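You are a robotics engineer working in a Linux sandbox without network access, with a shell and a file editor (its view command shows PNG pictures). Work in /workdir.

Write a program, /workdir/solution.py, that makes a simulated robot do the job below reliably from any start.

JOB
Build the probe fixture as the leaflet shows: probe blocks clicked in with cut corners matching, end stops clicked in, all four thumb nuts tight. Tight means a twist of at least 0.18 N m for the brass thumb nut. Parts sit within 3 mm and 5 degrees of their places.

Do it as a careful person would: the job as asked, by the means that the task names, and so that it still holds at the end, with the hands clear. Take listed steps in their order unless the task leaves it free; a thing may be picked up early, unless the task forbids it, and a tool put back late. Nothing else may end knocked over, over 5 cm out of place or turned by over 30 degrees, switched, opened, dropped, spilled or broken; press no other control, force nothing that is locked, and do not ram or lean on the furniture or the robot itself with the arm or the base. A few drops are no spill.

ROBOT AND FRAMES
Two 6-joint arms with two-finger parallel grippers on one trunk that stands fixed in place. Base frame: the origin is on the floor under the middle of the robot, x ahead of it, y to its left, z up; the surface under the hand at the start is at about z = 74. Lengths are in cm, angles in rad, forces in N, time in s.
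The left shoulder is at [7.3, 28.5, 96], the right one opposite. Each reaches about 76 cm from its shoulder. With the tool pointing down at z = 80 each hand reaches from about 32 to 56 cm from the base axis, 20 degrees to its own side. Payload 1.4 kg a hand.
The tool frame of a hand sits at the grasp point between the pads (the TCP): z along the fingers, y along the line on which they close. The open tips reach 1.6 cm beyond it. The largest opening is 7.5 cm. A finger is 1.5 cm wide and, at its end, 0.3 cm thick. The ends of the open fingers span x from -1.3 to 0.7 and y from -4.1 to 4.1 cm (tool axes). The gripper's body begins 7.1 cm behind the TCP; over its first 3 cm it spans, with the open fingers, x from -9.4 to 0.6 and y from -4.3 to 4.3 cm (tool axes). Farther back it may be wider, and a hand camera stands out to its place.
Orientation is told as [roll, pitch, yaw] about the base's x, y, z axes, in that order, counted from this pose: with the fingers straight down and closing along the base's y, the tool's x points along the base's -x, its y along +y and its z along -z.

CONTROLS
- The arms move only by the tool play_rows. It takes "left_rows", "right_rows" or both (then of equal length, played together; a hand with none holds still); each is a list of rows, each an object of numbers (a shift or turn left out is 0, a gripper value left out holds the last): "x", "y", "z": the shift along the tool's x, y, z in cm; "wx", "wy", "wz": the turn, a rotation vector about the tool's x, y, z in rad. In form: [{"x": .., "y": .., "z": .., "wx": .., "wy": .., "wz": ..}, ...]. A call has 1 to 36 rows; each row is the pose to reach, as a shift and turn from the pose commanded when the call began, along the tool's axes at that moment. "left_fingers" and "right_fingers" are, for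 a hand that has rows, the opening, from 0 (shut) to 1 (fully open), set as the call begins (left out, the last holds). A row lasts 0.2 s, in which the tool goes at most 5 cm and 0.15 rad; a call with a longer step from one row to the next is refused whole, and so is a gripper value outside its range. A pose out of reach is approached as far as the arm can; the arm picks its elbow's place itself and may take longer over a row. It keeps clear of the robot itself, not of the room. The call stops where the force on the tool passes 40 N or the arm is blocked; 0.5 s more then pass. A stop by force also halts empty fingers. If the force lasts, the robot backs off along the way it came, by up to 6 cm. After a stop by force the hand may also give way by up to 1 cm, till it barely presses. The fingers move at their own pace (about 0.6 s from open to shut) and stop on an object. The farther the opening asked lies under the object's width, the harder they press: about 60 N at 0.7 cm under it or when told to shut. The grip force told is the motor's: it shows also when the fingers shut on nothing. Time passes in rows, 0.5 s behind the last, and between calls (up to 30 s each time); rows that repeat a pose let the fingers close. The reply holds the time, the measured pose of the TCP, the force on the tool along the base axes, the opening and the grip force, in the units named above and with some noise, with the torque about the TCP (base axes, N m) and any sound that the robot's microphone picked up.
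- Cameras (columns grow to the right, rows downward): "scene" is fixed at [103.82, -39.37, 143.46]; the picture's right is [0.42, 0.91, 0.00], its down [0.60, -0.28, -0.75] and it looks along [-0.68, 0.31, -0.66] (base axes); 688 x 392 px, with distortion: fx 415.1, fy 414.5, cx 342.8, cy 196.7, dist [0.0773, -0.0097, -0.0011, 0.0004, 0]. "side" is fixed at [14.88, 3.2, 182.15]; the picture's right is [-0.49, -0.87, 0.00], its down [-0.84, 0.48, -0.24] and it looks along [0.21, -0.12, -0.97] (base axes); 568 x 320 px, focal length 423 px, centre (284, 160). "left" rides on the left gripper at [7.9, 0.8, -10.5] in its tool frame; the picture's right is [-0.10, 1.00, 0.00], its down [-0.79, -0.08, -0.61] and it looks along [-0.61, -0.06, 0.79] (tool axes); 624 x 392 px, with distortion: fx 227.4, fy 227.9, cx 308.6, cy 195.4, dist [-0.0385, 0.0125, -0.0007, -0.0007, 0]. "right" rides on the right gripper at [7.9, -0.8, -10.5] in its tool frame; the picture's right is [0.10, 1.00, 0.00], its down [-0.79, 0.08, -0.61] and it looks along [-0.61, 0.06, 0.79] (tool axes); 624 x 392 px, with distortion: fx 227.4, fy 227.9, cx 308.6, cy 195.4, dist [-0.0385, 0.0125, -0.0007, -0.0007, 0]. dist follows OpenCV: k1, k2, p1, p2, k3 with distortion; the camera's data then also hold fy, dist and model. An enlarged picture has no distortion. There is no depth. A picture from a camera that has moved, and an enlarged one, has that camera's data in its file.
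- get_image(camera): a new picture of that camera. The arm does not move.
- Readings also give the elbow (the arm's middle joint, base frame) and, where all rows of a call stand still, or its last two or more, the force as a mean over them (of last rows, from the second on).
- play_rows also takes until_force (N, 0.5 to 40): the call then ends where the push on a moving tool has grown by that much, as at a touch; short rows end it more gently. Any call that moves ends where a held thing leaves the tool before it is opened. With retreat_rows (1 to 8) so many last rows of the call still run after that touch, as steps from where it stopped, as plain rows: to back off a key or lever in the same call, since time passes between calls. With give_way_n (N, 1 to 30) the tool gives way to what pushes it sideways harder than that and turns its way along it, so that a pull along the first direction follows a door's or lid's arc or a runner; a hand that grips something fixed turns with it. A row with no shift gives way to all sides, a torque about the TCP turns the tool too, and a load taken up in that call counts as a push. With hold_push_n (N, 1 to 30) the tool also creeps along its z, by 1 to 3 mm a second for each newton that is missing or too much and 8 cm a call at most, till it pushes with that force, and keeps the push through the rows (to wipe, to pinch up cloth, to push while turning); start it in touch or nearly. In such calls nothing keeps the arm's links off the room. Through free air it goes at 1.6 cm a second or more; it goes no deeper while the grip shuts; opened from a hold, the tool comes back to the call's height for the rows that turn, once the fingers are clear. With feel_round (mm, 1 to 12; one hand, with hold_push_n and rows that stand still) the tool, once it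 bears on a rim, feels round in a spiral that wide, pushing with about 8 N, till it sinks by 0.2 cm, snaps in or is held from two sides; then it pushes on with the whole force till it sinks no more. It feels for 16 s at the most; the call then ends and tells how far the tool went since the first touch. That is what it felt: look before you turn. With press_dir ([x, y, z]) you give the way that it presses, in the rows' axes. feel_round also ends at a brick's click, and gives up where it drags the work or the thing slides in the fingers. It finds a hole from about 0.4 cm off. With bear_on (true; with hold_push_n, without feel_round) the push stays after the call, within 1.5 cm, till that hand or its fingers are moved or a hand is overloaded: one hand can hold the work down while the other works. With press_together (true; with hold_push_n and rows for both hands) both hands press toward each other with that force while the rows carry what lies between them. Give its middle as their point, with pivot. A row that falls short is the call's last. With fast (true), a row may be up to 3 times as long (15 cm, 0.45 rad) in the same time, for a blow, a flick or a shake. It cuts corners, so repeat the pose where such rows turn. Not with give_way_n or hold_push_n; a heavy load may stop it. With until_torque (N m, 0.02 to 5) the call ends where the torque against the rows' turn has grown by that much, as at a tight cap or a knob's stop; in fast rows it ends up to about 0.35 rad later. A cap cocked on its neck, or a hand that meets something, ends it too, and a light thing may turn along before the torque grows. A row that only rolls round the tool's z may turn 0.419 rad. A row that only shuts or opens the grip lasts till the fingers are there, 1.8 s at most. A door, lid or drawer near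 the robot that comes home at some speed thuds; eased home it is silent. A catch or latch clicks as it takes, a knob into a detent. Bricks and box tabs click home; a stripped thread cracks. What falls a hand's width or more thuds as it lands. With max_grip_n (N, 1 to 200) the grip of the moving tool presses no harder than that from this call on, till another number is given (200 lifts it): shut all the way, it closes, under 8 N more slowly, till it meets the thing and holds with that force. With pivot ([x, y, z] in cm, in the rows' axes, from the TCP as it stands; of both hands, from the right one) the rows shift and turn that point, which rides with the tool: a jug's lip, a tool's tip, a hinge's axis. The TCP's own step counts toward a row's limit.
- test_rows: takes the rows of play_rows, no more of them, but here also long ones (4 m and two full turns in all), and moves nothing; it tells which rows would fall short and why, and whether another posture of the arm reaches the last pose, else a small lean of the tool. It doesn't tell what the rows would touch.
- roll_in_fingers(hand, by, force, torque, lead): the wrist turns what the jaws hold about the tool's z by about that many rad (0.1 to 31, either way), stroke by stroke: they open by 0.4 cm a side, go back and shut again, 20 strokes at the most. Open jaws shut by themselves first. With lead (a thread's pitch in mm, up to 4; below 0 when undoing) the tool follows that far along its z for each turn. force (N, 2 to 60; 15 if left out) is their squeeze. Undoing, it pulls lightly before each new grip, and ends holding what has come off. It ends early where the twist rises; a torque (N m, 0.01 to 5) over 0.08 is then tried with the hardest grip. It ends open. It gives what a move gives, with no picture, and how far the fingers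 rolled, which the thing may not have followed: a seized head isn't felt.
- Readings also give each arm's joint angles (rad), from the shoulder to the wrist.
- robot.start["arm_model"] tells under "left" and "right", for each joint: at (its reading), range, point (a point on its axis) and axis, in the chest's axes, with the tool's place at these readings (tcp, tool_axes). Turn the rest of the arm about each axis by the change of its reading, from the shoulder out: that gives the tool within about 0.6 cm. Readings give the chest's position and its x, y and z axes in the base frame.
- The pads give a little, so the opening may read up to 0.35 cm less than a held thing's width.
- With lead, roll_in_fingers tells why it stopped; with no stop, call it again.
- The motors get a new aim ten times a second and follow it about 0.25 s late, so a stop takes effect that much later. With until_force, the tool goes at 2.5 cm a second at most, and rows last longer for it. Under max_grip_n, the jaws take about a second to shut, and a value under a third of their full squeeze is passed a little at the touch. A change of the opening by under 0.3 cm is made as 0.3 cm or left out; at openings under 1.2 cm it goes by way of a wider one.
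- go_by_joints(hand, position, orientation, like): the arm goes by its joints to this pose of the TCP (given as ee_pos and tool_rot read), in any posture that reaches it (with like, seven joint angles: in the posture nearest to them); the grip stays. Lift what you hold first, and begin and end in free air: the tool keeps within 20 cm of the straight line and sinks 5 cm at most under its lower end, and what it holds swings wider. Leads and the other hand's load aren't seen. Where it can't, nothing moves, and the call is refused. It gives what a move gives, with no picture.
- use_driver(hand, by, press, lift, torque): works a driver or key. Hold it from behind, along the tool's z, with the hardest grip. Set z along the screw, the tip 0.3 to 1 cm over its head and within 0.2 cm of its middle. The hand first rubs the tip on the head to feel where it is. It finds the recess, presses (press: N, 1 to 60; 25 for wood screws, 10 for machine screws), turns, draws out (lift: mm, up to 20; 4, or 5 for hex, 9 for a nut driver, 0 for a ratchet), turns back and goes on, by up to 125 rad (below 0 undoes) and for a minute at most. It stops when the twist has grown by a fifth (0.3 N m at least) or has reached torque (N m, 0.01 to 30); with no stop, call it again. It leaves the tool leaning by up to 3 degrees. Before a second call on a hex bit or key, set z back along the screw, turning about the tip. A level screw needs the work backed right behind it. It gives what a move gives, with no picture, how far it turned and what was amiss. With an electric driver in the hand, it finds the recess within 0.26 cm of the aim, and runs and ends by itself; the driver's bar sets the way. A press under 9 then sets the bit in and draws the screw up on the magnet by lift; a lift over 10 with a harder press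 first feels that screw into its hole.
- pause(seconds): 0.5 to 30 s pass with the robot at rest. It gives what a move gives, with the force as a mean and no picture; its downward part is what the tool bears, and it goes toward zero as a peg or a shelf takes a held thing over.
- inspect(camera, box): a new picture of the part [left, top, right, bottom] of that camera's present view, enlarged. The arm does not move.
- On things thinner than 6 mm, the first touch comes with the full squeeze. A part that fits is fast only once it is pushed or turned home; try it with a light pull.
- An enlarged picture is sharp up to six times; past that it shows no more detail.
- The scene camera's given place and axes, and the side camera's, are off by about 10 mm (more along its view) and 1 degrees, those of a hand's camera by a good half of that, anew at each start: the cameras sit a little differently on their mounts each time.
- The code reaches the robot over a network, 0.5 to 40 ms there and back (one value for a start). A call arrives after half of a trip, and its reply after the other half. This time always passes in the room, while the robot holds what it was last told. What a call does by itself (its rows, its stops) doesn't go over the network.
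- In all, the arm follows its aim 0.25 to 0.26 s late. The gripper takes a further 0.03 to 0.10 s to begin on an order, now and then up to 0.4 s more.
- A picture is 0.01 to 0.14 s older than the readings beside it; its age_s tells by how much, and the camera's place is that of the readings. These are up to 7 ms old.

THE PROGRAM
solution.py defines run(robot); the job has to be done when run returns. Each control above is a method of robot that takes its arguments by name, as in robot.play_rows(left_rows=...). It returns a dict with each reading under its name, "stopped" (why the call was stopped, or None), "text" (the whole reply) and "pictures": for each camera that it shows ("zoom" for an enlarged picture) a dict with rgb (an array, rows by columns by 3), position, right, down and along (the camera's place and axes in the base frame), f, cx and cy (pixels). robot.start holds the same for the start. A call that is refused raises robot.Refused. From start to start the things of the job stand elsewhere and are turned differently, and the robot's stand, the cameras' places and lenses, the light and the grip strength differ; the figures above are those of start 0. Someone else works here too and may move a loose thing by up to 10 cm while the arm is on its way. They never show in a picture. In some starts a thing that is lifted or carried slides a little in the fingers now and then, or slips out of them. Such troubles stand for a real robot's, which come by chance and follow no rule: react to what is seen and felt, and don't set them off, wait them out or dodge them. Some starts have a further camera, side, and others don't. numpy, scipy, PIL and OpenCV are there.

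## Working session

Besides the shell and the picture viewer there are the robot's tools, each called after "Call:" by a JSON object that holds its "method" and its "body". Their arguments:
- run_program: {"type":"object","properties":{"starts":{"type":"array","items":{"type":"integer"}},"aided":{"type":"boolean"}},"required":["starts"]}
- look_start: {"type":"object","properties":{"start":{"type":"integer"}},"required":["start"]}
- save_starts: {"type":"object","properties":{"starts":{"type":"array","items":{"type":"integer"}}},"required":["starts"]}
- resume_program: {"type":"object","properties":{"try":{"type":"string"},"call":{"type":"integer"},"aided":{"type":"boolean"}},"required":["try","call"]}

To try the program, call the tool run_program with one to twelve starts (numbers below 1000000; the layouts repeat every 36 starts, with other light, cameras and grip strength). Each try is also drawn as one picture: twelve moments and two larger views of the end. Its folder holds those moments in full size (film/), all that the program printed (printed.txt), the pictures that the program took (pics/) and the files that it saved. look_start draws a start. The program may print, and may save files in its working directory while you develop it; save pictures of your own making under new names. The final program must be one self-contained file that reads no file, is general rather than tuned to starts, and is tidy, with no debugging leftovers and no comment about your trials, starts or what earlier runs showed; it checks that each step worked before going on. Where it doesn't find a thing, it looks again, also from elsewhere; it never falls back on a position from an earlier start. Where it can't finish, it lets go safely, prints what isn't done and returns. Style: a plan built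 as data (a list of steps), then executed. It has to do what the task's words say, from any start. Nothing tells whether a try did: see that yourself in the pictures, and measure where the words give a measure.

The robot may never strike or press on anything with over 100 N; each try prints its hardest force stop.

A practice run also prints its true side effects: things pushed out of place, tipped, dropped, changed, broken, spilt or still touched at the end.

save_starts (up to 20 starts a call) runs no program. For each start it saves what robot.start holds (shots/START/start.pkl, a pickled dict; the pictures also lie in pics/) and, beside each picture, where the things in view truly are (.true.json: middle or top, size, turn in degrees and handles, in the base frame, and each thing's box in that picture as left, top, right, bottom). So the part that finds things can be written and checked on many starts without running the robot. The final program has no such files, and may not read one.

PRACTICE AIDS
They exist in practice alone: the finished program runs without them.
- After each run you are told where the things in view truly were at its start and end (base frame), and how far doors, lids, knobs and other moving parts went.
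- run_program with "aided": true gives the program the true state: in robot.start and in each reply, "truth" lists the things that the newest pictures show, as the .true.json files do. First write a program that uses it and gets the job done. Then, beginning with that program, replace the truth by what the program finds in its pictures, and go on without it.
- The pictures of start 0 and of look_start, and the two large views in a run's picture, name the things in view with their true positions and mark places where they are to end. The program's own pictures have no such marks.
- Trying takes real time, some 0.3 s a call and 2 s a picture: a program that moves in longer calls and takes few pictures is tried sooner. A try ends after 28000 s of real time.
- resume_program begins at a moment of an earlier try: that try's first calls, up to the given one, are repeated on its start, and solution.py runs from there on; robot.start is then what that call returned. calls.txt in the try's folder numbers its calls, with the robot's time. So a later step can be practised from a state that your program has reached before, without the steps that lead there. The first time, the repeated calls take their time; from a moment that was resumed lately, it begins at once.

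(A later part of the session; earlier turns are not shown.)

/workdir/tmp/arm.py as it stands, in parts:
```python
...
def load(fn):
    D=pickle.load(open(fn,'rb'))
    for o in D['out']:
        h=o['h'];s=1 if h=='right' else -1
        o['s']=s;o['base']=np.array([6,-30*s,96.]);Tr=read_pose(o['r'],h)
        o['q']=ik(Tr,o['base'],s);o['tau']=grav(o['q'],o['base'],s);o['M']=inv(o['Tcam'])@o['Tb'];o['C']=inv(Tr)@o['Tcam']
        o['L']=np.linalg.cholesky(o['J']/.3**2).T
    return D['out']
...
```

Call:
{"method": "run_program", "body": {"starts": [21]}}

```text
start 21: the program ran to its end; ended at 132 s after 125 calls; force stops 0; side effects: none; picture: runs/011_start21/film.png
truly, at the start (base frame, cm): white floating plate middle [37.6, 28.2, 75.3], turned 6.0 degrees; steel spring middle [62.2, -31.2, 75.3], turned -172.0 degrees; steel spring middle [55.8, -30.3, 75.3], turned -112.0 degrees; steel spring middle [26.2, -8.8, 75.3], turned -50.0 degrees; steel spring middle [27.8, -47.1, 75.3], turned -31.0 degrees; red probe block middle [46.0, -32.3, 76.3], turned -90.0 degrees; yellow probe block middle [23.2, -0.1, 75.5], turned -102.0 degrees; blue probe block middle [46.0, -26.8, 76.3], turned -90.0 degrees; green probe block middle [33.3, -47.3, 75.5], turned -35.0 degrees; brass thumb nut middle [27.1, -14.7, 75.0], turned -72.0 degrees; orange end stop middle [40.2, -21.3, 75.8], turned -90.0 degrees; brass thumb nut middle [32.5, -25.9, 75.7], turned 122.0 degrees; orange end stop middle [40.2, -26.8, 75.8], turned -90.0 degrees; brass thumb nut middle [29.8, -32.3, 75.7], turned -90.0 degrees; orange end stop middle [40.2, -32.3, 75.8], turned -90.0 degrees; brass thumb nut middle [41.3, -50.0, 75.0], turned 70.0 degrees
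truly, at the end (base frame, cm): white floating plate middle [37.6, 28.2, 75.3], turned 6.0 degrees; steel spring middle [62.2, -31.2, 75.3], turned -172.0 degrees; steel spring middle [55.8, -30.3, 75.3], turned -112.0 degrees; steel spring middle [26.2, -8.8, 75.3], turned -50.0 degrees; steel spring middle [27.8, -47.1, 75.3], turned -31.0 degrees; red probe block middle [46.0, -32.3, 76.3], turned -90.0 degrees; yellow probe block middle [23.2, -0.1, 75.5], turned -102.0 degrees; blue probe block middle [46.0, -26.8, 76.3], turned -90.0 degrees; green probe block middle [33.3, -47.3, 75.5], turned -35.0 degrees; brass thumb nut middle [27.1, -14.7, 75.0], turned -72.0 degrees; orange end stop middle [40.2, -21.3, 75.8], turned -90.0 degrees; brass thumb nut middle [32.5, -25.9, 75.7], turned 122.0 degrees; orange end stop middle [40.2, -26.8, 75.8], turned -90.0 degrees; brass thumb nut middle [29.8, -32.3, 75.7], turned -90.0 degrees; orange end stop middle [40.2, -32.3, 75.8], turned -90.0 degrees; brass thumb nut middle [41.3, -50.0, 75.0], turned 70.0 degrees
[[3.0, 2.9, 2.2, 1.7, 2.3], [0.7, 0.7, 0.6, 0.5, 0.5], [1.0, 0.7, 0.8, 0.7, 0.8]]
[[1.6, 1.9, 0.8, 1.3, 2.4], [0.3, 0.4, 0.4, 0.4, 0.3], [1.4, 0.8, 0.7, 0.7, 0.8]]
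[[1.5, 1.8, 1.8, 2.4, 2.4], [0.3, 0.5, 0.4, 0.4, 0.4], [1.5, 0.7, 0.8, 0.7, 0.8]]
[[2.0, 2.3, 3.0, 4.0, 1.9], [0.5, 0.4, 0.6, 0.6, 0.6], [1.2, 0.7, 0.8, 0.7, 0.8]]
```

```bash
cd /workdir; cat > tmp/c.py <<'E'
import pickle,glob,numpy as np,cv2
L=pickle.load(open(sorted(glob.glob('runs/*/log.pkl'))[-1],'rb'))
im=np.full((600,1500,3),255,np.uint8)
for j in range(6):
    ox,oy=250+500*(j%3),150+300*(j//3)
    for k in np.arange(-1,1.1,.25):
        cv2.line(im,(int(ox+k*200),oy-140),(int(ox+k*200),oy+140),(220,220,220));cv2.line(im,(ox-240,int(oy+k*140)),(ox+240,int(oy+k*140)),(220,220,220))
    cv2.line(im,(ox-240,oy),(ox+240,oy),(0,0,0));cv2.line(im,(ox,oy-140),(ox,oy+140),(0,0,0))
    for n,c,q0,q in L:
        if n:cv2.circle(im,(int(ox+np.degrees(c-q0)[j]*200),int(oy-np.degrees(q-q0)[j]*140)),3,(255,0,0) if n==1 else (0,0,255),-1)
cv2.imwrite('tmp/a.png',im)
E
rm -f tmp/a.png; python3 tmp/c.py
```

```text
(no output)
```

View /workdir/tmp/a.png

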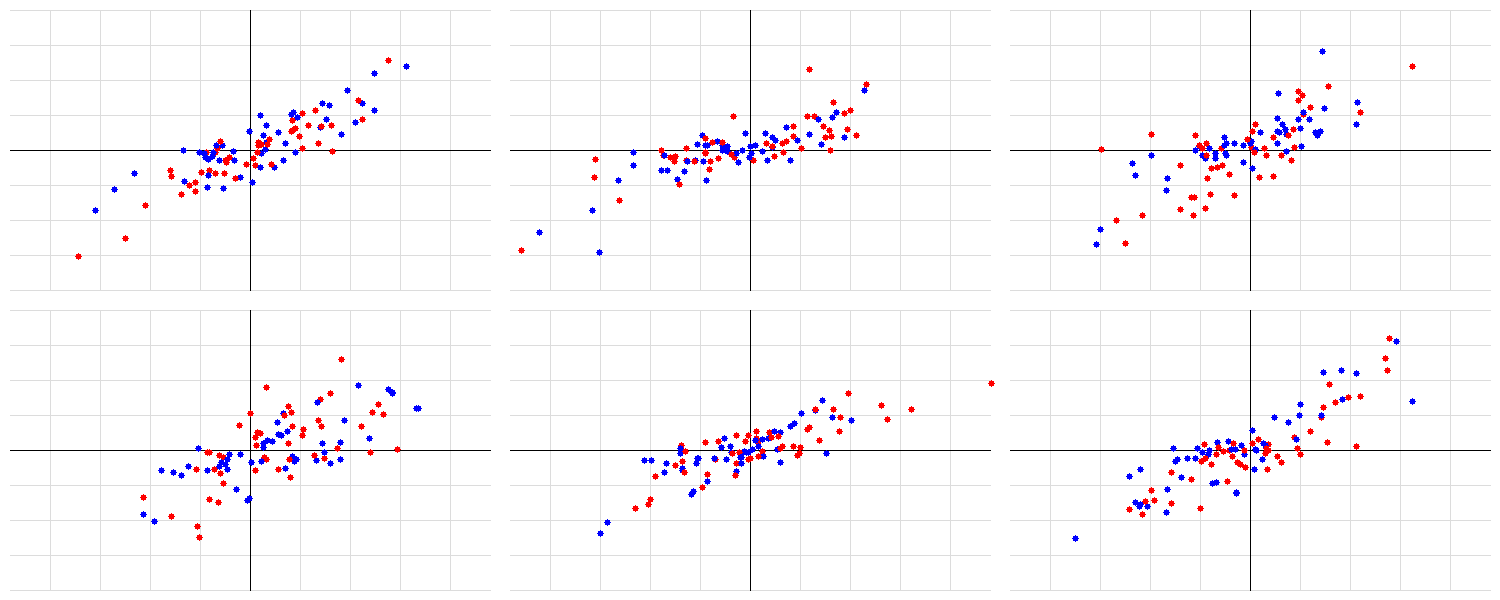

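```bash
cd /workdir && ls && cat build.sh && wc -l src/* && ls runs exp tmp | head -100
```

```text
__pycache__
build.sh
exp
mont.py
old
pics
runs
shots
solution.py
src
start0
tmp
#!/bin/bash
# build.sh [experiment files...]
cd /workdir; cat src/[a-z]_*.py "$@" > solution.py; python3 -m py_compile solution.py
  133 src/a_geometry.py
   21 src/b_shapes.py
  210 src/c_vision.py
  247 src/d_arm.py
  611 total
exp:
calib.py
geo.py
grip.py
hand.py
prec.py

runs:
002_start1
004_start0
005_start0
007_start0
007_start15
007_start21
007_start3
008_start2
009_start3
010_start1
010_start21
011_start21

tmp:
a.png
arm.py
arm2.py
arm3.py
ba.py
basefit.py
c.py
dots.py
fit_007_start0.pkl
fit_007_start15.pkl
fit_007_start21.pkl
fit_007_start3.pkl
m.py
m_right_0.png
m_right_12.png
m_right_24.png
m_scene_0.png
m_scene_12.png
m_scene_24.png
sfm.py
t.py
```

```bash
cd /workdir && cat src/a_geometry.py src/b_shapes.py src/c_vision.py
```

```text
"""Builds the probe fixture: probe blocks, springs, floating plate, thumb nuts, end stops.

All work is done in the frame of the fixture's base board: origin on the table under the board's
middle, x away from the robot, y to its left, z up; lengths in cm.  Each arm calibrates itself
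against the board with its hand camera, finds the parts by fitting their shapes to pictures, and
plans grasps (with regrasps on the table where needed) against a height map of the workplace.
"""
import math
from dataclasses import dataclass, field

import cv2
import numpy as np
from scipy.spatial.transform import Rotation

cv2.setNumThreads(1)

# ---------------------------------------------------------------- geometry

UP = np.array([0.0, 0.0, 1.0])
TOOL_DOWN = np.diag([-1.0, 1.0, -1.0])
DEG = math.pi / 180


class Trouble(Exception):
    """A step did not work out; it may be tried again."""


def norm(v):
    return np.linalg.norm(v, axis=-1)


def unit(v):
    v = np.asarray(v, float)
    return v / (norm(v)[..., None] + 1e-12)


def rot(v):
    return cv2.Rodrigues(np.asarray(v, float).reshape(3, 1))[0]


def rotvec(R):
    return Rotation.from_matrix(R).as_rotvec()


def axis_rot(axis, angle):
    """Rotation about a coordinate axis (0, 1, 2); the angle may be an array."""
    angle = np.asarray(angle, float)
    i, j = (axis + 1) % 3, (axis + 2) % 3
    R = np.zeros(angle.shape + (3, 3))
    R[..., axis, axis] = 1
    R[..., i, i] = R[..., j, j] = np.cos(angle)
    R[..., j, i] = np.sin(angle)
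    R[..., i, j] = -R[..., j, i]
    return R


def rot_x(angle):
    return axis_rot(0, angle)


def rot_y(angle):
    return axis_rot(1, angle)


def rot_z(angle):
    return axis_rot(2, angle)


def pose(R=None, p=(0.0, 0.0, 0.0)):
    R, p = np.eye(3) if R is None else np.asarray(R), np.asarray(p, float)
    T = np.zeros(np.broadcast_shapes(R.shape[:-2], p.shape[:-1]) + (4, 4))
    T[..., :3, :3], T[..., :3, 3], T[..., 3, 3] = R, p, 1
    return T


def shift(x=0.0, y=0.0, z=0.0):
    return pose(None, (x, y, z))


def inv(T):
    Rt = np.swapaxes(T[..., :3, :3], -1, -2)
    return pose(Rt, -(Rt @ T[..., :3, 3:])[..., 0])


def apply(T, points):
    points = np.asarray(points, float)
    if T.ndim > 2:
        return points @ np.swapaxes(T[..., :3, :3], -1, -2) + T[..., None, :3, 3]
    return points @ T[:3, :3].T + T[:3, 3]


def motion(x):
    """The pose for a shift and a rotation vector."""
    return pose(rot(x[3:]), x[:3])


def six(T):
    """The shift and rotation vector of a pose."""
    return np.r_[T[:3, 3], rotvec(T[:3, :3])]


def about(point, R):
    """The motion that turns by R about a point."""
    return pose(R, point - (R @ np.asarray(point, float)))


def turn_between(a, b):
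    """The smallest rotation that takes direction a to direction b."""
    a, b = unit(a), unit(b)
    return rot(unit(np.cross(a, b)) * math.acos(np.clip(a @ b, -1, 1)))


def tilt_of(T):
    return math.acos(np.clip(T[2, 2], -1, 1))


def yaw_of(T):
    return math.atan2(T[1, 0], T[0, 0])


def box(size_x, size_y, z0, z1, at=(0.0, 0.0)):
    corners = ((-1, -1), (1, -1), (1, 1), (-1, 1))
    return np.array([[at[0] + a * size_x / 2, at[1] + b * size_y / 2, z] for z in (z0, z1) for a, b in corners])


def ring(radius, z, at=(0.0, 0.0), n=32):
    t = np.arange(n) * 2 * math.pi / n
    return np.c_[at[0] + radius * np.cos(t), at[1] + radius * np.sin(t), np.full(n, z)]


def cylinder(radius, z0, z1, at=(0.0, 0.0), n=32):
    return np.r_[ring(radius, z0, at, n), ring(radius, z1, at, n)]


# ---------------------------------------------------------------- shapes of the kit and the gripper

BOARD_TOP = 1.6
BOARD = box(16.0, 23.0, BOARD_TOP - 0.6, BOARD_TOP)
DOTS = [(-3.3, -4.9), (-3.3, 4.9), (3.3, -4.9), (3.3, 4.9)]

# A finger's sections from its end back: z, rear x, front x, thickness.
FINGER = np.array([[1.6, -0.9, 0.65, 0.3], [0.0, -2.55, 0.65, 0.55], [-2.0, -4.6, 0.65, 0.9],
                   [-4.1, -7.4, 0.65, 1.6], [-4.7, -9.55, 0.65, 1.9], [-7.1, -9.55, 0.65, 2.25]])


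def gripper_solids(width):
    """Convex pieces of the gripper in the tool's frame."""
    pieces = [box(10.4, max(8.8, width + 4.6), -9.0, -5.9, (-4.4, 0))]
    for side in (-1, 1):
        sections = [[[x, side * (width / 2 + t), z] for x in (rear, front) for t in (0, thick)]
                    for z, rear, front, thick in FINGER]
        pieces += [np.array(a + b) for a, b in zip(sections, sections[1:])]
    return pieces


# ---------------------------------------------------------------- pictures and shape fitting

def sample(image, uv):
    uv = np.asarray(uv, np.float32)
    grid = uv[None] if uv.ndim == 2 else uv
    out = cv2.remap(image, grid[..., 0], grid[..., 1], cv2.INTER_LINEAR, borderMode=cv2.BORDER_REPLICATE)
    return out[0] if uv.ndim == 2 else out


def camera_pose(data):
    u, _, v = np.linalg.svd(np.array([data["right"], data["down"], data["along"]], float).T)
    return pose(u @ v, data["position"])


def disc(radius):
    size = 2 * max(int(round(radius)), 0) + 1
    return cv2.getStructuringElement(cv2.MORPH_ELLIPSE, (size, size))


class Picture:
    """An undistorted picture, its camera's pose T, and the pixels that the gripper hides."""

    def __init__(self, data, T):
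        self.rgb, self.T = data["rgb"], T
        self.f, self.centre = data["f"], np.array([data["cx"], data["cy"]]) - 0.5
        self.size = np.array(self.rgb.shape[1::-1])
        self.hidden = np.zeros(self.rgb.shape[:2], np.uint8)
        self.channels = {}

    def project(self, points):
        c = apply(inv(self.T), points)
        return c[..., :2] / np.maximum(c[..., 2:], 0.5) * self.f + self.centre

    def depth(self, points):
        return apply(inv(self.T), points)[..., 2]

    def rays(self, uv):
        xy = (np.asarray(uv, float) - self.centre) / self.f
        return np.concatenate([xy, np.ones_like(xy[..., :1])], -1) @ self.T[:3, :3].T

    def on_plane(self, uv, z):
        d = self.rays(uv)
        return self.T[:3, 3] + d * ((z - self.T[2, 3]) / np.minimum(d[..., 2:], -1e-3))

    def inside(self, uv, border=2):
        return ((uv > border) & (uv < self.size - 1 - border)).all(-1)

    def paint(self, solids, grow=0.0, mask=None):
        """Mask of the outlines of convex solids, grown by so many pixels."""
        mask = np.zeros_like(self.hidden) if mask is None else mask
        for solid in solids:
            solid = solid[self.depth(solid) > 1.0]
            if len(solid) > 2:
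                hull = cv2.convexHull((np.clip(self.project(solid), -6000, 6000) * 8).astype(np.int32))
                cv2.fillConvexPoly(mask, hull, 1, cv2.LINE_8, 3)
                if grow >= 0.5:
                    cv2.polylines(mask, [hull], True, 1, int(2 * grow), cv2.LINE_8, 3)
        return mask

    def channel(self, name):
        """A picture that is about 1 on things of the named colour and 0 elsewhere."""
        if name not in self.channels:
            if name == "rgb":
                self.channels[name] = cv2.GaussianBlur(self.rgb.astype(np.float32), (0, 0), 0.7)
            else:
                r, g, b = cv2.split(self.channel("rgb"))
                self.channels[name] = CHANNELS[name](r, g, b, np.maximum(np.maximum(r, g), b)).astype(np.float32)
        return self.channels[name]


def ramp(x, low, high):
    return np.clip((x - low) / (high - low), 0, 1)


CHANNELS = {
    "board": lambda r, g, b, v: ramp((r - b) / (v + 20), 0.03, 0.33) * ramp((r - g) / (v + 20), 0.03, 0.14),
    "orange": lambda r, g, b, v: ramp((r - b) / (v + 20), 0.10, 0.45) * ramp((r - g) / (v + 20), 0.08, 0.22)
    * ramp((g - b) / (v + 20), 0.04, 0.11),
    "red": lambda r, g, b, v: ramp((r - g) / (v + 20), 0.10, 0.40) * ramp((g - b) / (v + 20), 0.14, 0.07),
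    "green": lambda r, g, b, v: ramp((g - np.maximum(r, b * 0.9)) / (v + 20), 0.07, 0.24),
    "blue": lambda r, g, b, v: ramp((b - (r + g) / 2) / (v + 20), 0.14, 0.34),
    "yellow": lambda r, g, b, v: ramp((g - b) / (v + 20), 0.07, 0.32) * ramp((g - r) / (v + 20), 0.14, 0.04)
    * ramp((g - b + 3) / (np.abs(r - b) + 6), 0.42, 0.55),
    "light": lambda r, g, b, v: np.minimum(np.minimum(r, g), b) / 120,
    "dark": lambda r, g, b, v: -np.log(v + 15) * 1.5,
}


@dataclass
class Contour:
    """Points on a model edge with their directions; the named channel is high on their inner side."""
    points: np.ndarray
    directions: np.ndarray
    channel: str = None
    rounding: float = 0.0
    max_reach: float = 1e3
    least: float = 0.2


def outline(pic, T, solid, channel, step=5.0, **options):
    """The contour of a convex solid (given in the frame T) as the picture's camera sees it."""
    c = apply(inv(pic.T) @ T, solid)
    xy = c[:, :2] / np.maximum(c[:, 2:], 0.5) * pic.f
    i = cv2.convexHull(xy.astype(np.float32), returnPoints=False, clockwise=False)[:, 0]
    return chain(pic, T, solid[i], solid[np.roll(i, -1)], channel, step, **options)


def chain(pic, T, starts, ends, channel, step=5.0, **options):
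    """The contour along straight pieces."""
    depth = np.maximum(pic.depth(apply(T, (starts + ends) / 2)), 8.0)
    length = norm(ends - starts) * pic.f / depth + 1e-9
    total = np.r_[0, np.cumsum(length)]
    n = int(np.clip(total[-1] / step, 14, 300))
    t = (np.arange(n) + 0.5) * total[-1] / n
    k = np.searchsorted(total, t) - 1
    along = ends[k] - starts[k]
    return Contour(starts[k] + along * ((t - total[k]) / length[k])[:, None], unit(along), channel, **options)


def peak(profile, weight):
    """Index (with fraction) and height of each row's weighted maximum."""
    k = np.argmax((profile * weight)[:, 1:-1], 1) + 1
    rows = np.arange(len(k))
    a, b, c = profile[rows, k - 1], profile[rows, k], profile[rows, k + 1]
    return k + np.clip(0.5 * (a - c) / np.minimum(a - 2 * b + c, -1e-6), -1, 1), b


def find_edges(pic, T, contour, reach, hidden):
    """Seeks the picture's edges across a contour: points, normals, places found, seen, found."""
    world = apply(T, contour.points)
    uv, depth = pic.project(world), pic.depth(world)
    tangent = unit(pic.project(world + 0.01 * contour.directions @ T[:3, :3].T) - uv)
    normal = np.c_[tangent[:, 1], -tangent[:, 0]]
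    bulge = normal * (contour.rounding * pic.f / np.maximum(depth, 1))[:, None]
    uv = uv + bulge
    pace = max(0.5, reach / 12)

    def profile(image, at, offsets):
        grid = at[:, None] + normal[:, None] * offsets[None, :, None]
        return sum(sample(image, grid + tangent[:, None] * k) for k in (-1.5, 0, 1.5)) / 3

    def colour_edge(at, offsets, weight):
        p = profile(pic.channel("rgb"), at, np.r_[offsets[0] - 0.5, offsets, offsets[-1] + 0.5])
        k, height = peak(norm(p[:, 2:] - p[:, :-2]), weight)
        return at + normal * (offsets[0] + 0.5 * k)[:, None], height

    if contour.channel:
        offsets = np.arange(-reach - 4 * pace, reach + 4.01 * pace, pace)
        p = profile(pic.channel(contour.channel), uv, offsets)
        offsets = offsets[3:-3]
        k, height = peak(p[:, :-6] + p[:, 1:-5] - p[:, 5:-1] - p[:, 6:], 1 - 0.35 * (offsets / reach) ** 2)
        edge, found = uv + normal * (offsets[0] + pace * k)[:, None], height > 2 * contour.least
        if reach < 6:
            offsets = np.arange(-2, 2.01, 0.5)
            edge = colour_edge(edge, offsets, 1 - 0.12 * offsets ** 2)[0]
    else:
        offsets = np.arange(-reach - 0.5, reach + 0.51, 0.5)
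        edge, height = colour_edge(uv, offsets, 1 - 0.3 * (offsets / reach) ** 2)
        found = height > 5
    seen = pic.inside(uv) & (depth > 4) & (sample(hidden, uv) == 0)
    return contour.points, normal, edge - bulge, seen, seen & found & pic.inside(edge) & (sample(hidden, edge) == 0)


@dataclass
class Fit:
    T: np.ndarray
    information: np.ndarray
    matched: float
    count: int


def fit_pose(pics, contours, T, spread, reaches, hidden=None, centre=None):
    """Moves the pose T till the model's contours lie on the pictures' edges.

    spread holds the prior's deviations about `centre` (T if left out) in the model's axes,
    reaches the search distances in pixels, one a round.
    """
    centre = T if centre is None else centre
    prior = np.diag(1 / np.square(spread)) if np.ndim(spread) == 1 else spread
    hidden = hidden or [pic.hidden for pic in pics]
    information, matched, count = np.zeros((6, 6)), 0.0, 0
    for reach in reaches:
        edges, seen = [], 0
        for pic, mask in zip(pics, hidden):
            for contour in contours(pic, T):
                if reach <= contour.max_reach:
                    points, normal, edge, visible, found = find_edges(pic, T, contour, reach, mask)
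                    edges.append((pic, points[found], normal[found], edge[found]))
                    seen += visible.sum() if contour.channel else found.sum()
        if sum(len(e[1]) for e in edges) < 8:
            return Fit(T, np.zeros((6, 6)), 0.0, 0)
        for scale in (reach / 2, reach / 4, reach / 5):
            rows, errors = [], []
            for pic, points, normal, edge in edges:
                M = inv(pic.T) @ T
                c = apply(M, points)
                xy = c[:, :2] / c[:, 2:]
                errors.append(((xy * pic.f + pic.centre - edge) * normal).sum(1))
                slope = (np.c_[normal, -(normal * xy).sum(1)] * pic.f / c[:, 2:]) @ M[:3, :3]
                rows.append(np.c_[slope, np.cross(points, slope)])
            J, error, scale = np.concatenate(rows), np.concatenate(errors), max(scale, 0.6)
            weight = 1 / (1 + (error / scale) ** 2) ** 2 / (1.5 * scale) ** 2
            information = (J.T * weight) @ J
            step = np.linalg.solve(information + prior, -J.T @ (weight * error) - prior @ six(inv(centre) @ T))
            T = T @ motion(step)
        count = int((np.abs(error + J @ step) < 1.3).sum())
        matched = count / max(seen, 1)
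    return Fit(T, information, matched, count)
```

```bash
cd /workdir && cat src/d_arm.py; cat exp/prec.py
```

```text
# ---------------------------------------------------------------- the arms

SHOULDER, UPPER_ARM, FOREARM, FOREARM_BEND, WRIST_LINK = 2.0, 26.4, 25.224, 0.24017, 7.39
WRIST_TO_TCP = np.array([4.40, 0.0, 16.64])
REAL_JOINTS = [0, 1, 3, 4, 5, 6]
MAX_OPENING = 7.5
ROW_KEYS = ("x", "y", "z", "wx", "wy", "wz")


def forward(q, side):
    """Tool pose, joint places and joint axes in the arm's own frame; q may hold many postures."""
    q = np.asarray(q, float)
    plane = rot_z(side * q[..., 0])
    pitch = np.cumsum(q[..., 1:4], -1)
    shoulder = SHOULDER * plane[..., 0]
    elbow = shoulder + UPPER_ARM * (plane @ rot_y(pitch[..., 0]))[..., 2]
    wrist = elbow + FOREARM * (plane @ rot_y(pitch[..., 1] - FOREARM_BEND))[..., 2]
    link = plane @ rot_y(pitch[..., 2])
    centre = wrist + WRIST_LINK * link[..., 2]
    hand = link @ rot_x(side * (q[..., 4] - math.pi / 2))
    R = hand @ rot_z(side * q[..., 5])
    places = np.stack([0 * shoulder, shoulder, elbow, wrist, centre, centre], -2)
    axes = np.stack([side * plane[..., 2]] + [plane[..., 1]] * 3 + [side * hand[..., 0], side * hand[..., 2]], -2)
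    return pose(R, centre + R @ WRIST_TO_TCP), places, axes


def inverse(T, side):
    """Joint angles for tool poses in the arm's own frame; NaN where out of reach."""
    R = T[..., :3, :3]
    centre = T[..., :3, 3] - R @ WRIST_TO_TCP
    heading = np.arctan2(centre[..., 1], centre[..., 0])
    local = rot_z(-heading) @ R
    swing = -np.arcsin(np.clip(local[..., 1, 2], -1, 1))
    pitch = np.arctan2(local[..., 0, 2], local[..., 2, 2]) % (2 * math.pi)
    rest = rot_x(-swing) @ rot_y(-pitch) @ local
    out = norm(centre[..., :2]) - SHOULDER - WRIST_LINK * np.sin(pitch)
    up = centre[..., 2] - WRIST_LINK * np.cos(pitch)
    cosine = (out ** 2 + up ** 2 - UPPER_ARM ** 2 - FOREARM ** 2) / (2 * UPPER_ARM * FOREARM)
    bend = np.arccos(np.where(np.abs(cosine) < 1, cosine, np.nan))
    lean = np.arctan2(out, up) - np.arctan2(FOREARM * np.sin(bend), UPPER_ARM + FOREARM * np.cos(bend))
    elbow = bend + FOREARM_BEND
    return np.stack([side * heading, lean, elbow, pitch - lean - elbow, side * swing + math.pi / 2,
                     side * np.arctan2(rest[..., 1, 0], rest[..., 0, 0])], -1)


def gravity_torques(T, places, axes):
    """Rough joint torques (N m) of the links' weight."""
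    hand = T[..., :3, 3] + T[..., :3, :3] @ np.array([-3.8, 0.0, -11.7])
    middles = (places[..., 1:4, :] + places[..., 2:5, :]) / 2
    links = [(1.2, middles[..., 0, :], 2), (1.0, middles[..., 1, :], 3), (0.45, middles[..., 2, :], 4), (1.2, hand, 6)]
    torque = np.zeros(axes.shape[:-1])
    for mass, middle, borne_by in links:
        lever = middle[..., None, :] - places[..., :borne_by, :]
        torque[..., :borne_by] += 0.098 * mass * np.cross(axes[..., :borne_by, :], -lever)[..., 2]
    return torque


class ArmModel:
    """Turns joint readings into true poses, and learns how from sights of the board and the fingertips."""

    MOUNT, EYE, OFFSET, SAG, PLAY = (slice(6 * i, 6 * i + 6) for i in range(5))
    SPREAD = np.r_[3.0, 3.0, 2.0, 0.6 * DEG, 1.0 * DEG, 6 * DEG,
                   0.5, 0.5, 0.9, 0.6 * DEG, 0.6 * DEG, 0.6 * DEG,
                   np.array([1e-3, 0.7, 0.7, 2.5, 2.5, 2.5]) * DEG,
                   np.array([1e-3, 0.05, 0.1, 0.25, 0.4, 0.2]) * DEG,
                   np.array([1e-3, 1e-3, 1e-3, 0.2, 0.15, 0.15]) * DEG]
    SCATTER = np.diag(np.square([0.04, 0.04, 0.04, 0.1 * DEG, 0.1 * DEG, 0.1 * DEG]))

    def __init__(self, side, mount, eye):
        self.side, self.told_mount, self.told_eye = side, mount, eye
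        self.sights, self.tips = [], []
        self.covariance = np.diag(self.SPREAD ** 2)
        self.set(np.zeros(30))

    def set(self, x):
        self.x = x
        self.mount, self.eye = self.told_mount @ motion(x[self.MOUNT]), self.told_eye @ motion(x[self.EYE])

    def bend(self, q):
        torque = gravity_torques(*forward(q, self.side))
        return self.x[self.OFFSET] + self.x[self.SAG] * torque + self.x[self.PLAY] * np.tanh(torque / 0.08)

    def tool(self, q):
        return self.mount @ forward(q + self.bend(q), self.side)[0]

    def joints(self, T):
        """The readings at which the tool truly is at T."""
        q = inverse(inv(self.mount) @ T, self.side)
        return q - self.bend(q - self.x[self.OFFSET])

    def camera_slopes(self, q):
        """Camera poses, and how each parameter moves them (about the board's origin, in its axes)."""
        torque = gravity_torques(*forward(q, self.side))
        T, places, axes = forward(q + self.bend(q), self.side)
        camera = self.mount @ T @ self.eye

        def twists(frame):
            R, p = frame[..., :3, :3], frame[..., :3, 3]
            turn = np.concatenate([np.cross(p[..., None], R, axis=-2), R], -2)
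            return np.concatenate([np.concatenate([R, 0 * R], -2), turn], -1)

        axes = axes @ self.mount[:3, :3].T
        joint = np.swapaxes(np.concatenate([np.cross(apply(self.mount, places), axes), axes], -1), -1, -2)
        blocks = [np.broadcast_to(twists(self.mount), joint.shape), twists(camera), joint,
                  joint * torque[..., None, :], joint * np.tanh(torque / 0.08)[..., None, :]]
        return camera, np.concatenate(blocks, -1)

    def doubt(self, q):
        """Covariance of the board's pose as it will appear to the camera at q."""
        J = self.camera_slopes(q)[1]
        return J @ self.covariance @ J.T + self.SCATTER

    def add_sight(self, q, camera, information):
        weight = np.linalg.solve(np.eye(6) + information @ self.SCATTER, information)
        self.sights.append((q, camera, weight))
        self.learn()

    def add_tip(self, place, ray):
        self.tips.append((place, ray))

    def learn(self):
        for _ in range(3):
            A, b = np.diag(self.SPREAD ** -2), -self.x / self.SPREAD ** 2
            if self.sights:
                q, seen, weight = (np.array(column) for column in zip(*self.sights))
                camera, J = self.camera_slopes(q)
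                E = camera @ inv(seen)
                error = np.c_[E[:, :3, 3], rotvec(E[:, :3, :3])]
                misfit = np.einsum("ni,nij,nj->n", error, weight, error)
                JW = np.swapaxes(J, 1, 2) @ weight / (1 + misfit / (12 + 2 * np.median(misfit)))[:, None, None]
                A, b = A + (JW @ J).sum(0), b - (JW @ error[..., None]).sum(0)[:, 0]
            for place, ray in self.tips:
                c = apply(inv(self.eye), place)
                slope = np.c_[np.eye(2), -c[:2] / c[2]] / c[2] / TIP_NOISE
                J = np.c_[-slope, np.cross(slope, c)]
                A[self.EYE, self.EYE] += J.T @ J
                b[self.EYE] -= J.T @ (c[:2] / c[2] - ray) / TIP_NOISE
            self.covariance = np.linalg.inv(A)
            self.set(self.x + self.covariance @ b)


TIP_NOISE = 0.0008


def eased(steps):
    """Fractions of a way, one a row, that start and end gently; no step exceeds 1 / steps."""
    if steps <= 0.3:
        return np.ones(1)
    n = int(math.ceil(1.25 * steps + 1.5))
    while True:
        t = (np.arange(n) + 0.5) / n
        speed = np.minimum(1, np.minimum(t * n / 1.6, (1 - t) * n / 2.6))
        if speed.max() / speed.sum() * steps <= 1:
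            return np.cumsum(speed) / speed.sum()
        n += 1


class Arm:
    """One arm with its gripper and camera.  Poses are true ones, in the board's frame."""

    def __init__(self, robot, name, world_from_base):
        self.robot, self.name, self.side = robot, name, 1 if name == "right" else -1
        start = robot.start
        layout = start["arm_model"][name]
        self.root = shift(*(np.array(start["chest position"]) + [*layout["point"][0][:2], layout["point"][1][2]]))
        self.limits = np.array(layout["range"])[REAL_JOINTS]
        self.take(start)
        self.lens = {k: v for k, v in start["pictures"][name].items() if k != "rgb"}
        self.frame = np.array(start["pictures"][name]["rgb"].shape[1::-1])
        eye = inv(self.root @ self.read) @ camera_pose(self.lens)
        self.model = ArmModel(self.side, world_from_base @ self.root, eye)
        self.aim = self.read
        self.correction = np.eye(4)

    def take(self, reply):
        """Stores a reply's readings."""
        self.reply = reply
        roll, pitch, yaw = reply[self.name + "_tool_rot"]
        R = rot_z(yaw) @ rot_y(pitch) @ rot_x(roll) @ TOOL_DOWN
        self.read = inv(self.root) @ pose(R, reply[self.name + "_ee_pos"])
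        q, coarse = inverse(self.read, self.side), np.array(reply[self.name + "_joint angles"])[REAL_JOINTS]
        self.q = q if np.abs(q - coarse).max() < 0.02 else coarse
        self.width = reply[self.name + "_gripper_width"]
        self.force = np.array(reply.get(self.name + "_mean force", reply[self.name + "_force"]))

    @property
    def tool(self):
        return self.correction @ self.model.tool(self.q)

    @property
    def camera(self):
        return self.tool @ self.model.eye

    def joints(self, T):
        return self.model.joints(inv(self.correction) @ T)

    def slack(self, q):
        """How far postures stay from the joints' ends and from the stretched elbow; below 0 if unusable."""
        slack = np.minimum((q - self.limits[:, 0]).min(-1), (self.limits[:, 1] - q).min(-1))
        return np.nan_to_num(np.minimum(slack, (q[..., 2] - FOREARM_BEND - 0.1) / 2), nan=-1.0)

    def play(self, aims, opening=None, **options):
        """Sends the motors through these aims, one a row.  Returns why it stopped, if it did."""
        for first in range(0, len(aims), 36):
            part = aims[first:first + 36]
            rows = [dict(zip(ROW_KEYS, six(inv(self.aim) @ T).round(5).tolist())) for T in part]
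            if opening is not None:
                options[self.name + "_fingers"] = float(np.clip(opening / MAX_OPENING, 0, 1))
            self.take(self.robot.play_rows(**{self.name + "_rows": rows}, **options))
            self.aim = part[-1]
            if self.reply["stopped"] or "hold_push_n" in options:
                self.aim = self.read
                return self.reply["stopped"]
        return None

    def rows_through(self, postures, speed=1.0):
        """Timed aims along the joint-space line through the postures, starting from the present aim."""
        start = inverse(self.aim, self.side)
        way = np.array([self.q if np.isnan(start).any() else start, *postures])
        fine = np.concatenate([np.linspace(a, b, 12, endpoint=False) for a, b in zip(way, way[1:])] + [way[-1:]])
        T = forward(fine, self.side)[0]
        steps = inv(T[:-1]) @ T[1:]
        cost = np.maximum(norm(steps[:, :3, 3]) / 4.5, norm(rotvec(steps[:, :3, :3])) / 0.135) / speed
        total = np.r_[0, np.cumsum(cost + 1e-9)]
        marks = eased(total[-1]) * total[-1]
        return forward(np.stack([np.interp(marks, total, column) for column in fine.T], -1), self.side)[0]

    def look(self, points=None, border=6.0, max_zoom=6.0):
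        """A picture from the hand camera, enlarged to the points (the whole view if left out)."""
        low, high = np.zeros(2), self.frame.astype(float)
        if points is not None:
            c = apply(inv(self.camera), points)
            xy = np.clip(c[:, :2] / np.maximum(c[:, 2:], 1.0), -1.6, 1.6)
            r2 = (xy ** 2).sum(1, keepdims=True)
            xy = xy * (1 + self.lens["dist"][0] * r2 + self.lens["dist"][1] * r2 ** 2)
            uv = xy * self.lens["f"] + [self.lens["cx"], self.lens["cy"]]
            a, b = np.clip(uv.min(0) - border, low, high), np.clip(uv.max(0) + border, low, high)
            half = np.maximum((b - a) / 2, self.frame / max_zoom / 2.4)
            middle = np.clip((a + b) / 2, half, high - half)
            low, high = middle - half, middle + half
        data = self.robot.inspect(camera=self.name, box=[round(float(v), 1) for v in (*low, *high)])["pictures"]["zoom"]
        pic = Picture(data, self.camera)
        pic.paint([apply(self.tool, solid) for solid in gripper_solids(self.width)],
                  pic.f * (0.008 if self.model.tips else 0.09), pic.hidden)
        return pic

import pickle
def run(robot):
    np.set_printoptions(precision=2,suppress=True,linewidth=200)
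    a=Arm(robot,'right',np.eye(4));l=Arm(robot,'left',np.eye(4))
    l.play(l.rows_through([l.joints(pose(TOOL_DOWN,[28,45,100]))]))
    rng=np.random.default_rng(0);log=[];G=[]
    def rnd():
        while True:
            T=pose(rot_z(rng.uniform(-1,1.5))@rot_y(-rng.uniform(0,.6))@TOOL_DOWN,[rng.uniform(35,52),rng.uniform(-30,0),rng.uniform(84,88)])
            if a.slack(a.joints(T))>.15:return T
    for i in range(8):
        T=rnd();q0=a.q
        a.play(a.rows_through([a.joints(T)]));log.append((0,inverse(a.aim,1),q0,a.q))
        for k in range(12):
            q0=a.q;c=inverse(a.aim,1)+rng.normal(0,.25,6)*DEG
            n=1+2*(i%2)
            a.play(forward(np.linspace(inverse(a.aim,1),c,n+1)[1:],1)[0]);log.append((n,c,q0,a.q))
    pickle.dump(log,open('log.pkl','wb'))
    for i in range(4):
        T=rnd();o=[]
        for k in range(5):
            t=a.reply['t']
            a.take(robot.go_by_joints(hand='right',position=T[:3,3].tolist(),orientation=Rotation.from_matrix(T[:3,:3]@TOOL_DOWN).as_euler('xyz').tolist()))
            E=six(inv(T)@a.root@a.read);o.append([norm(E[:3])*10,norm(E[3:])/DEG,a.reply['t']-t])
            T=T@shift(*rng.normal(0,.12,3))
        print(np.array(o).T.round(1).tolist())
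```

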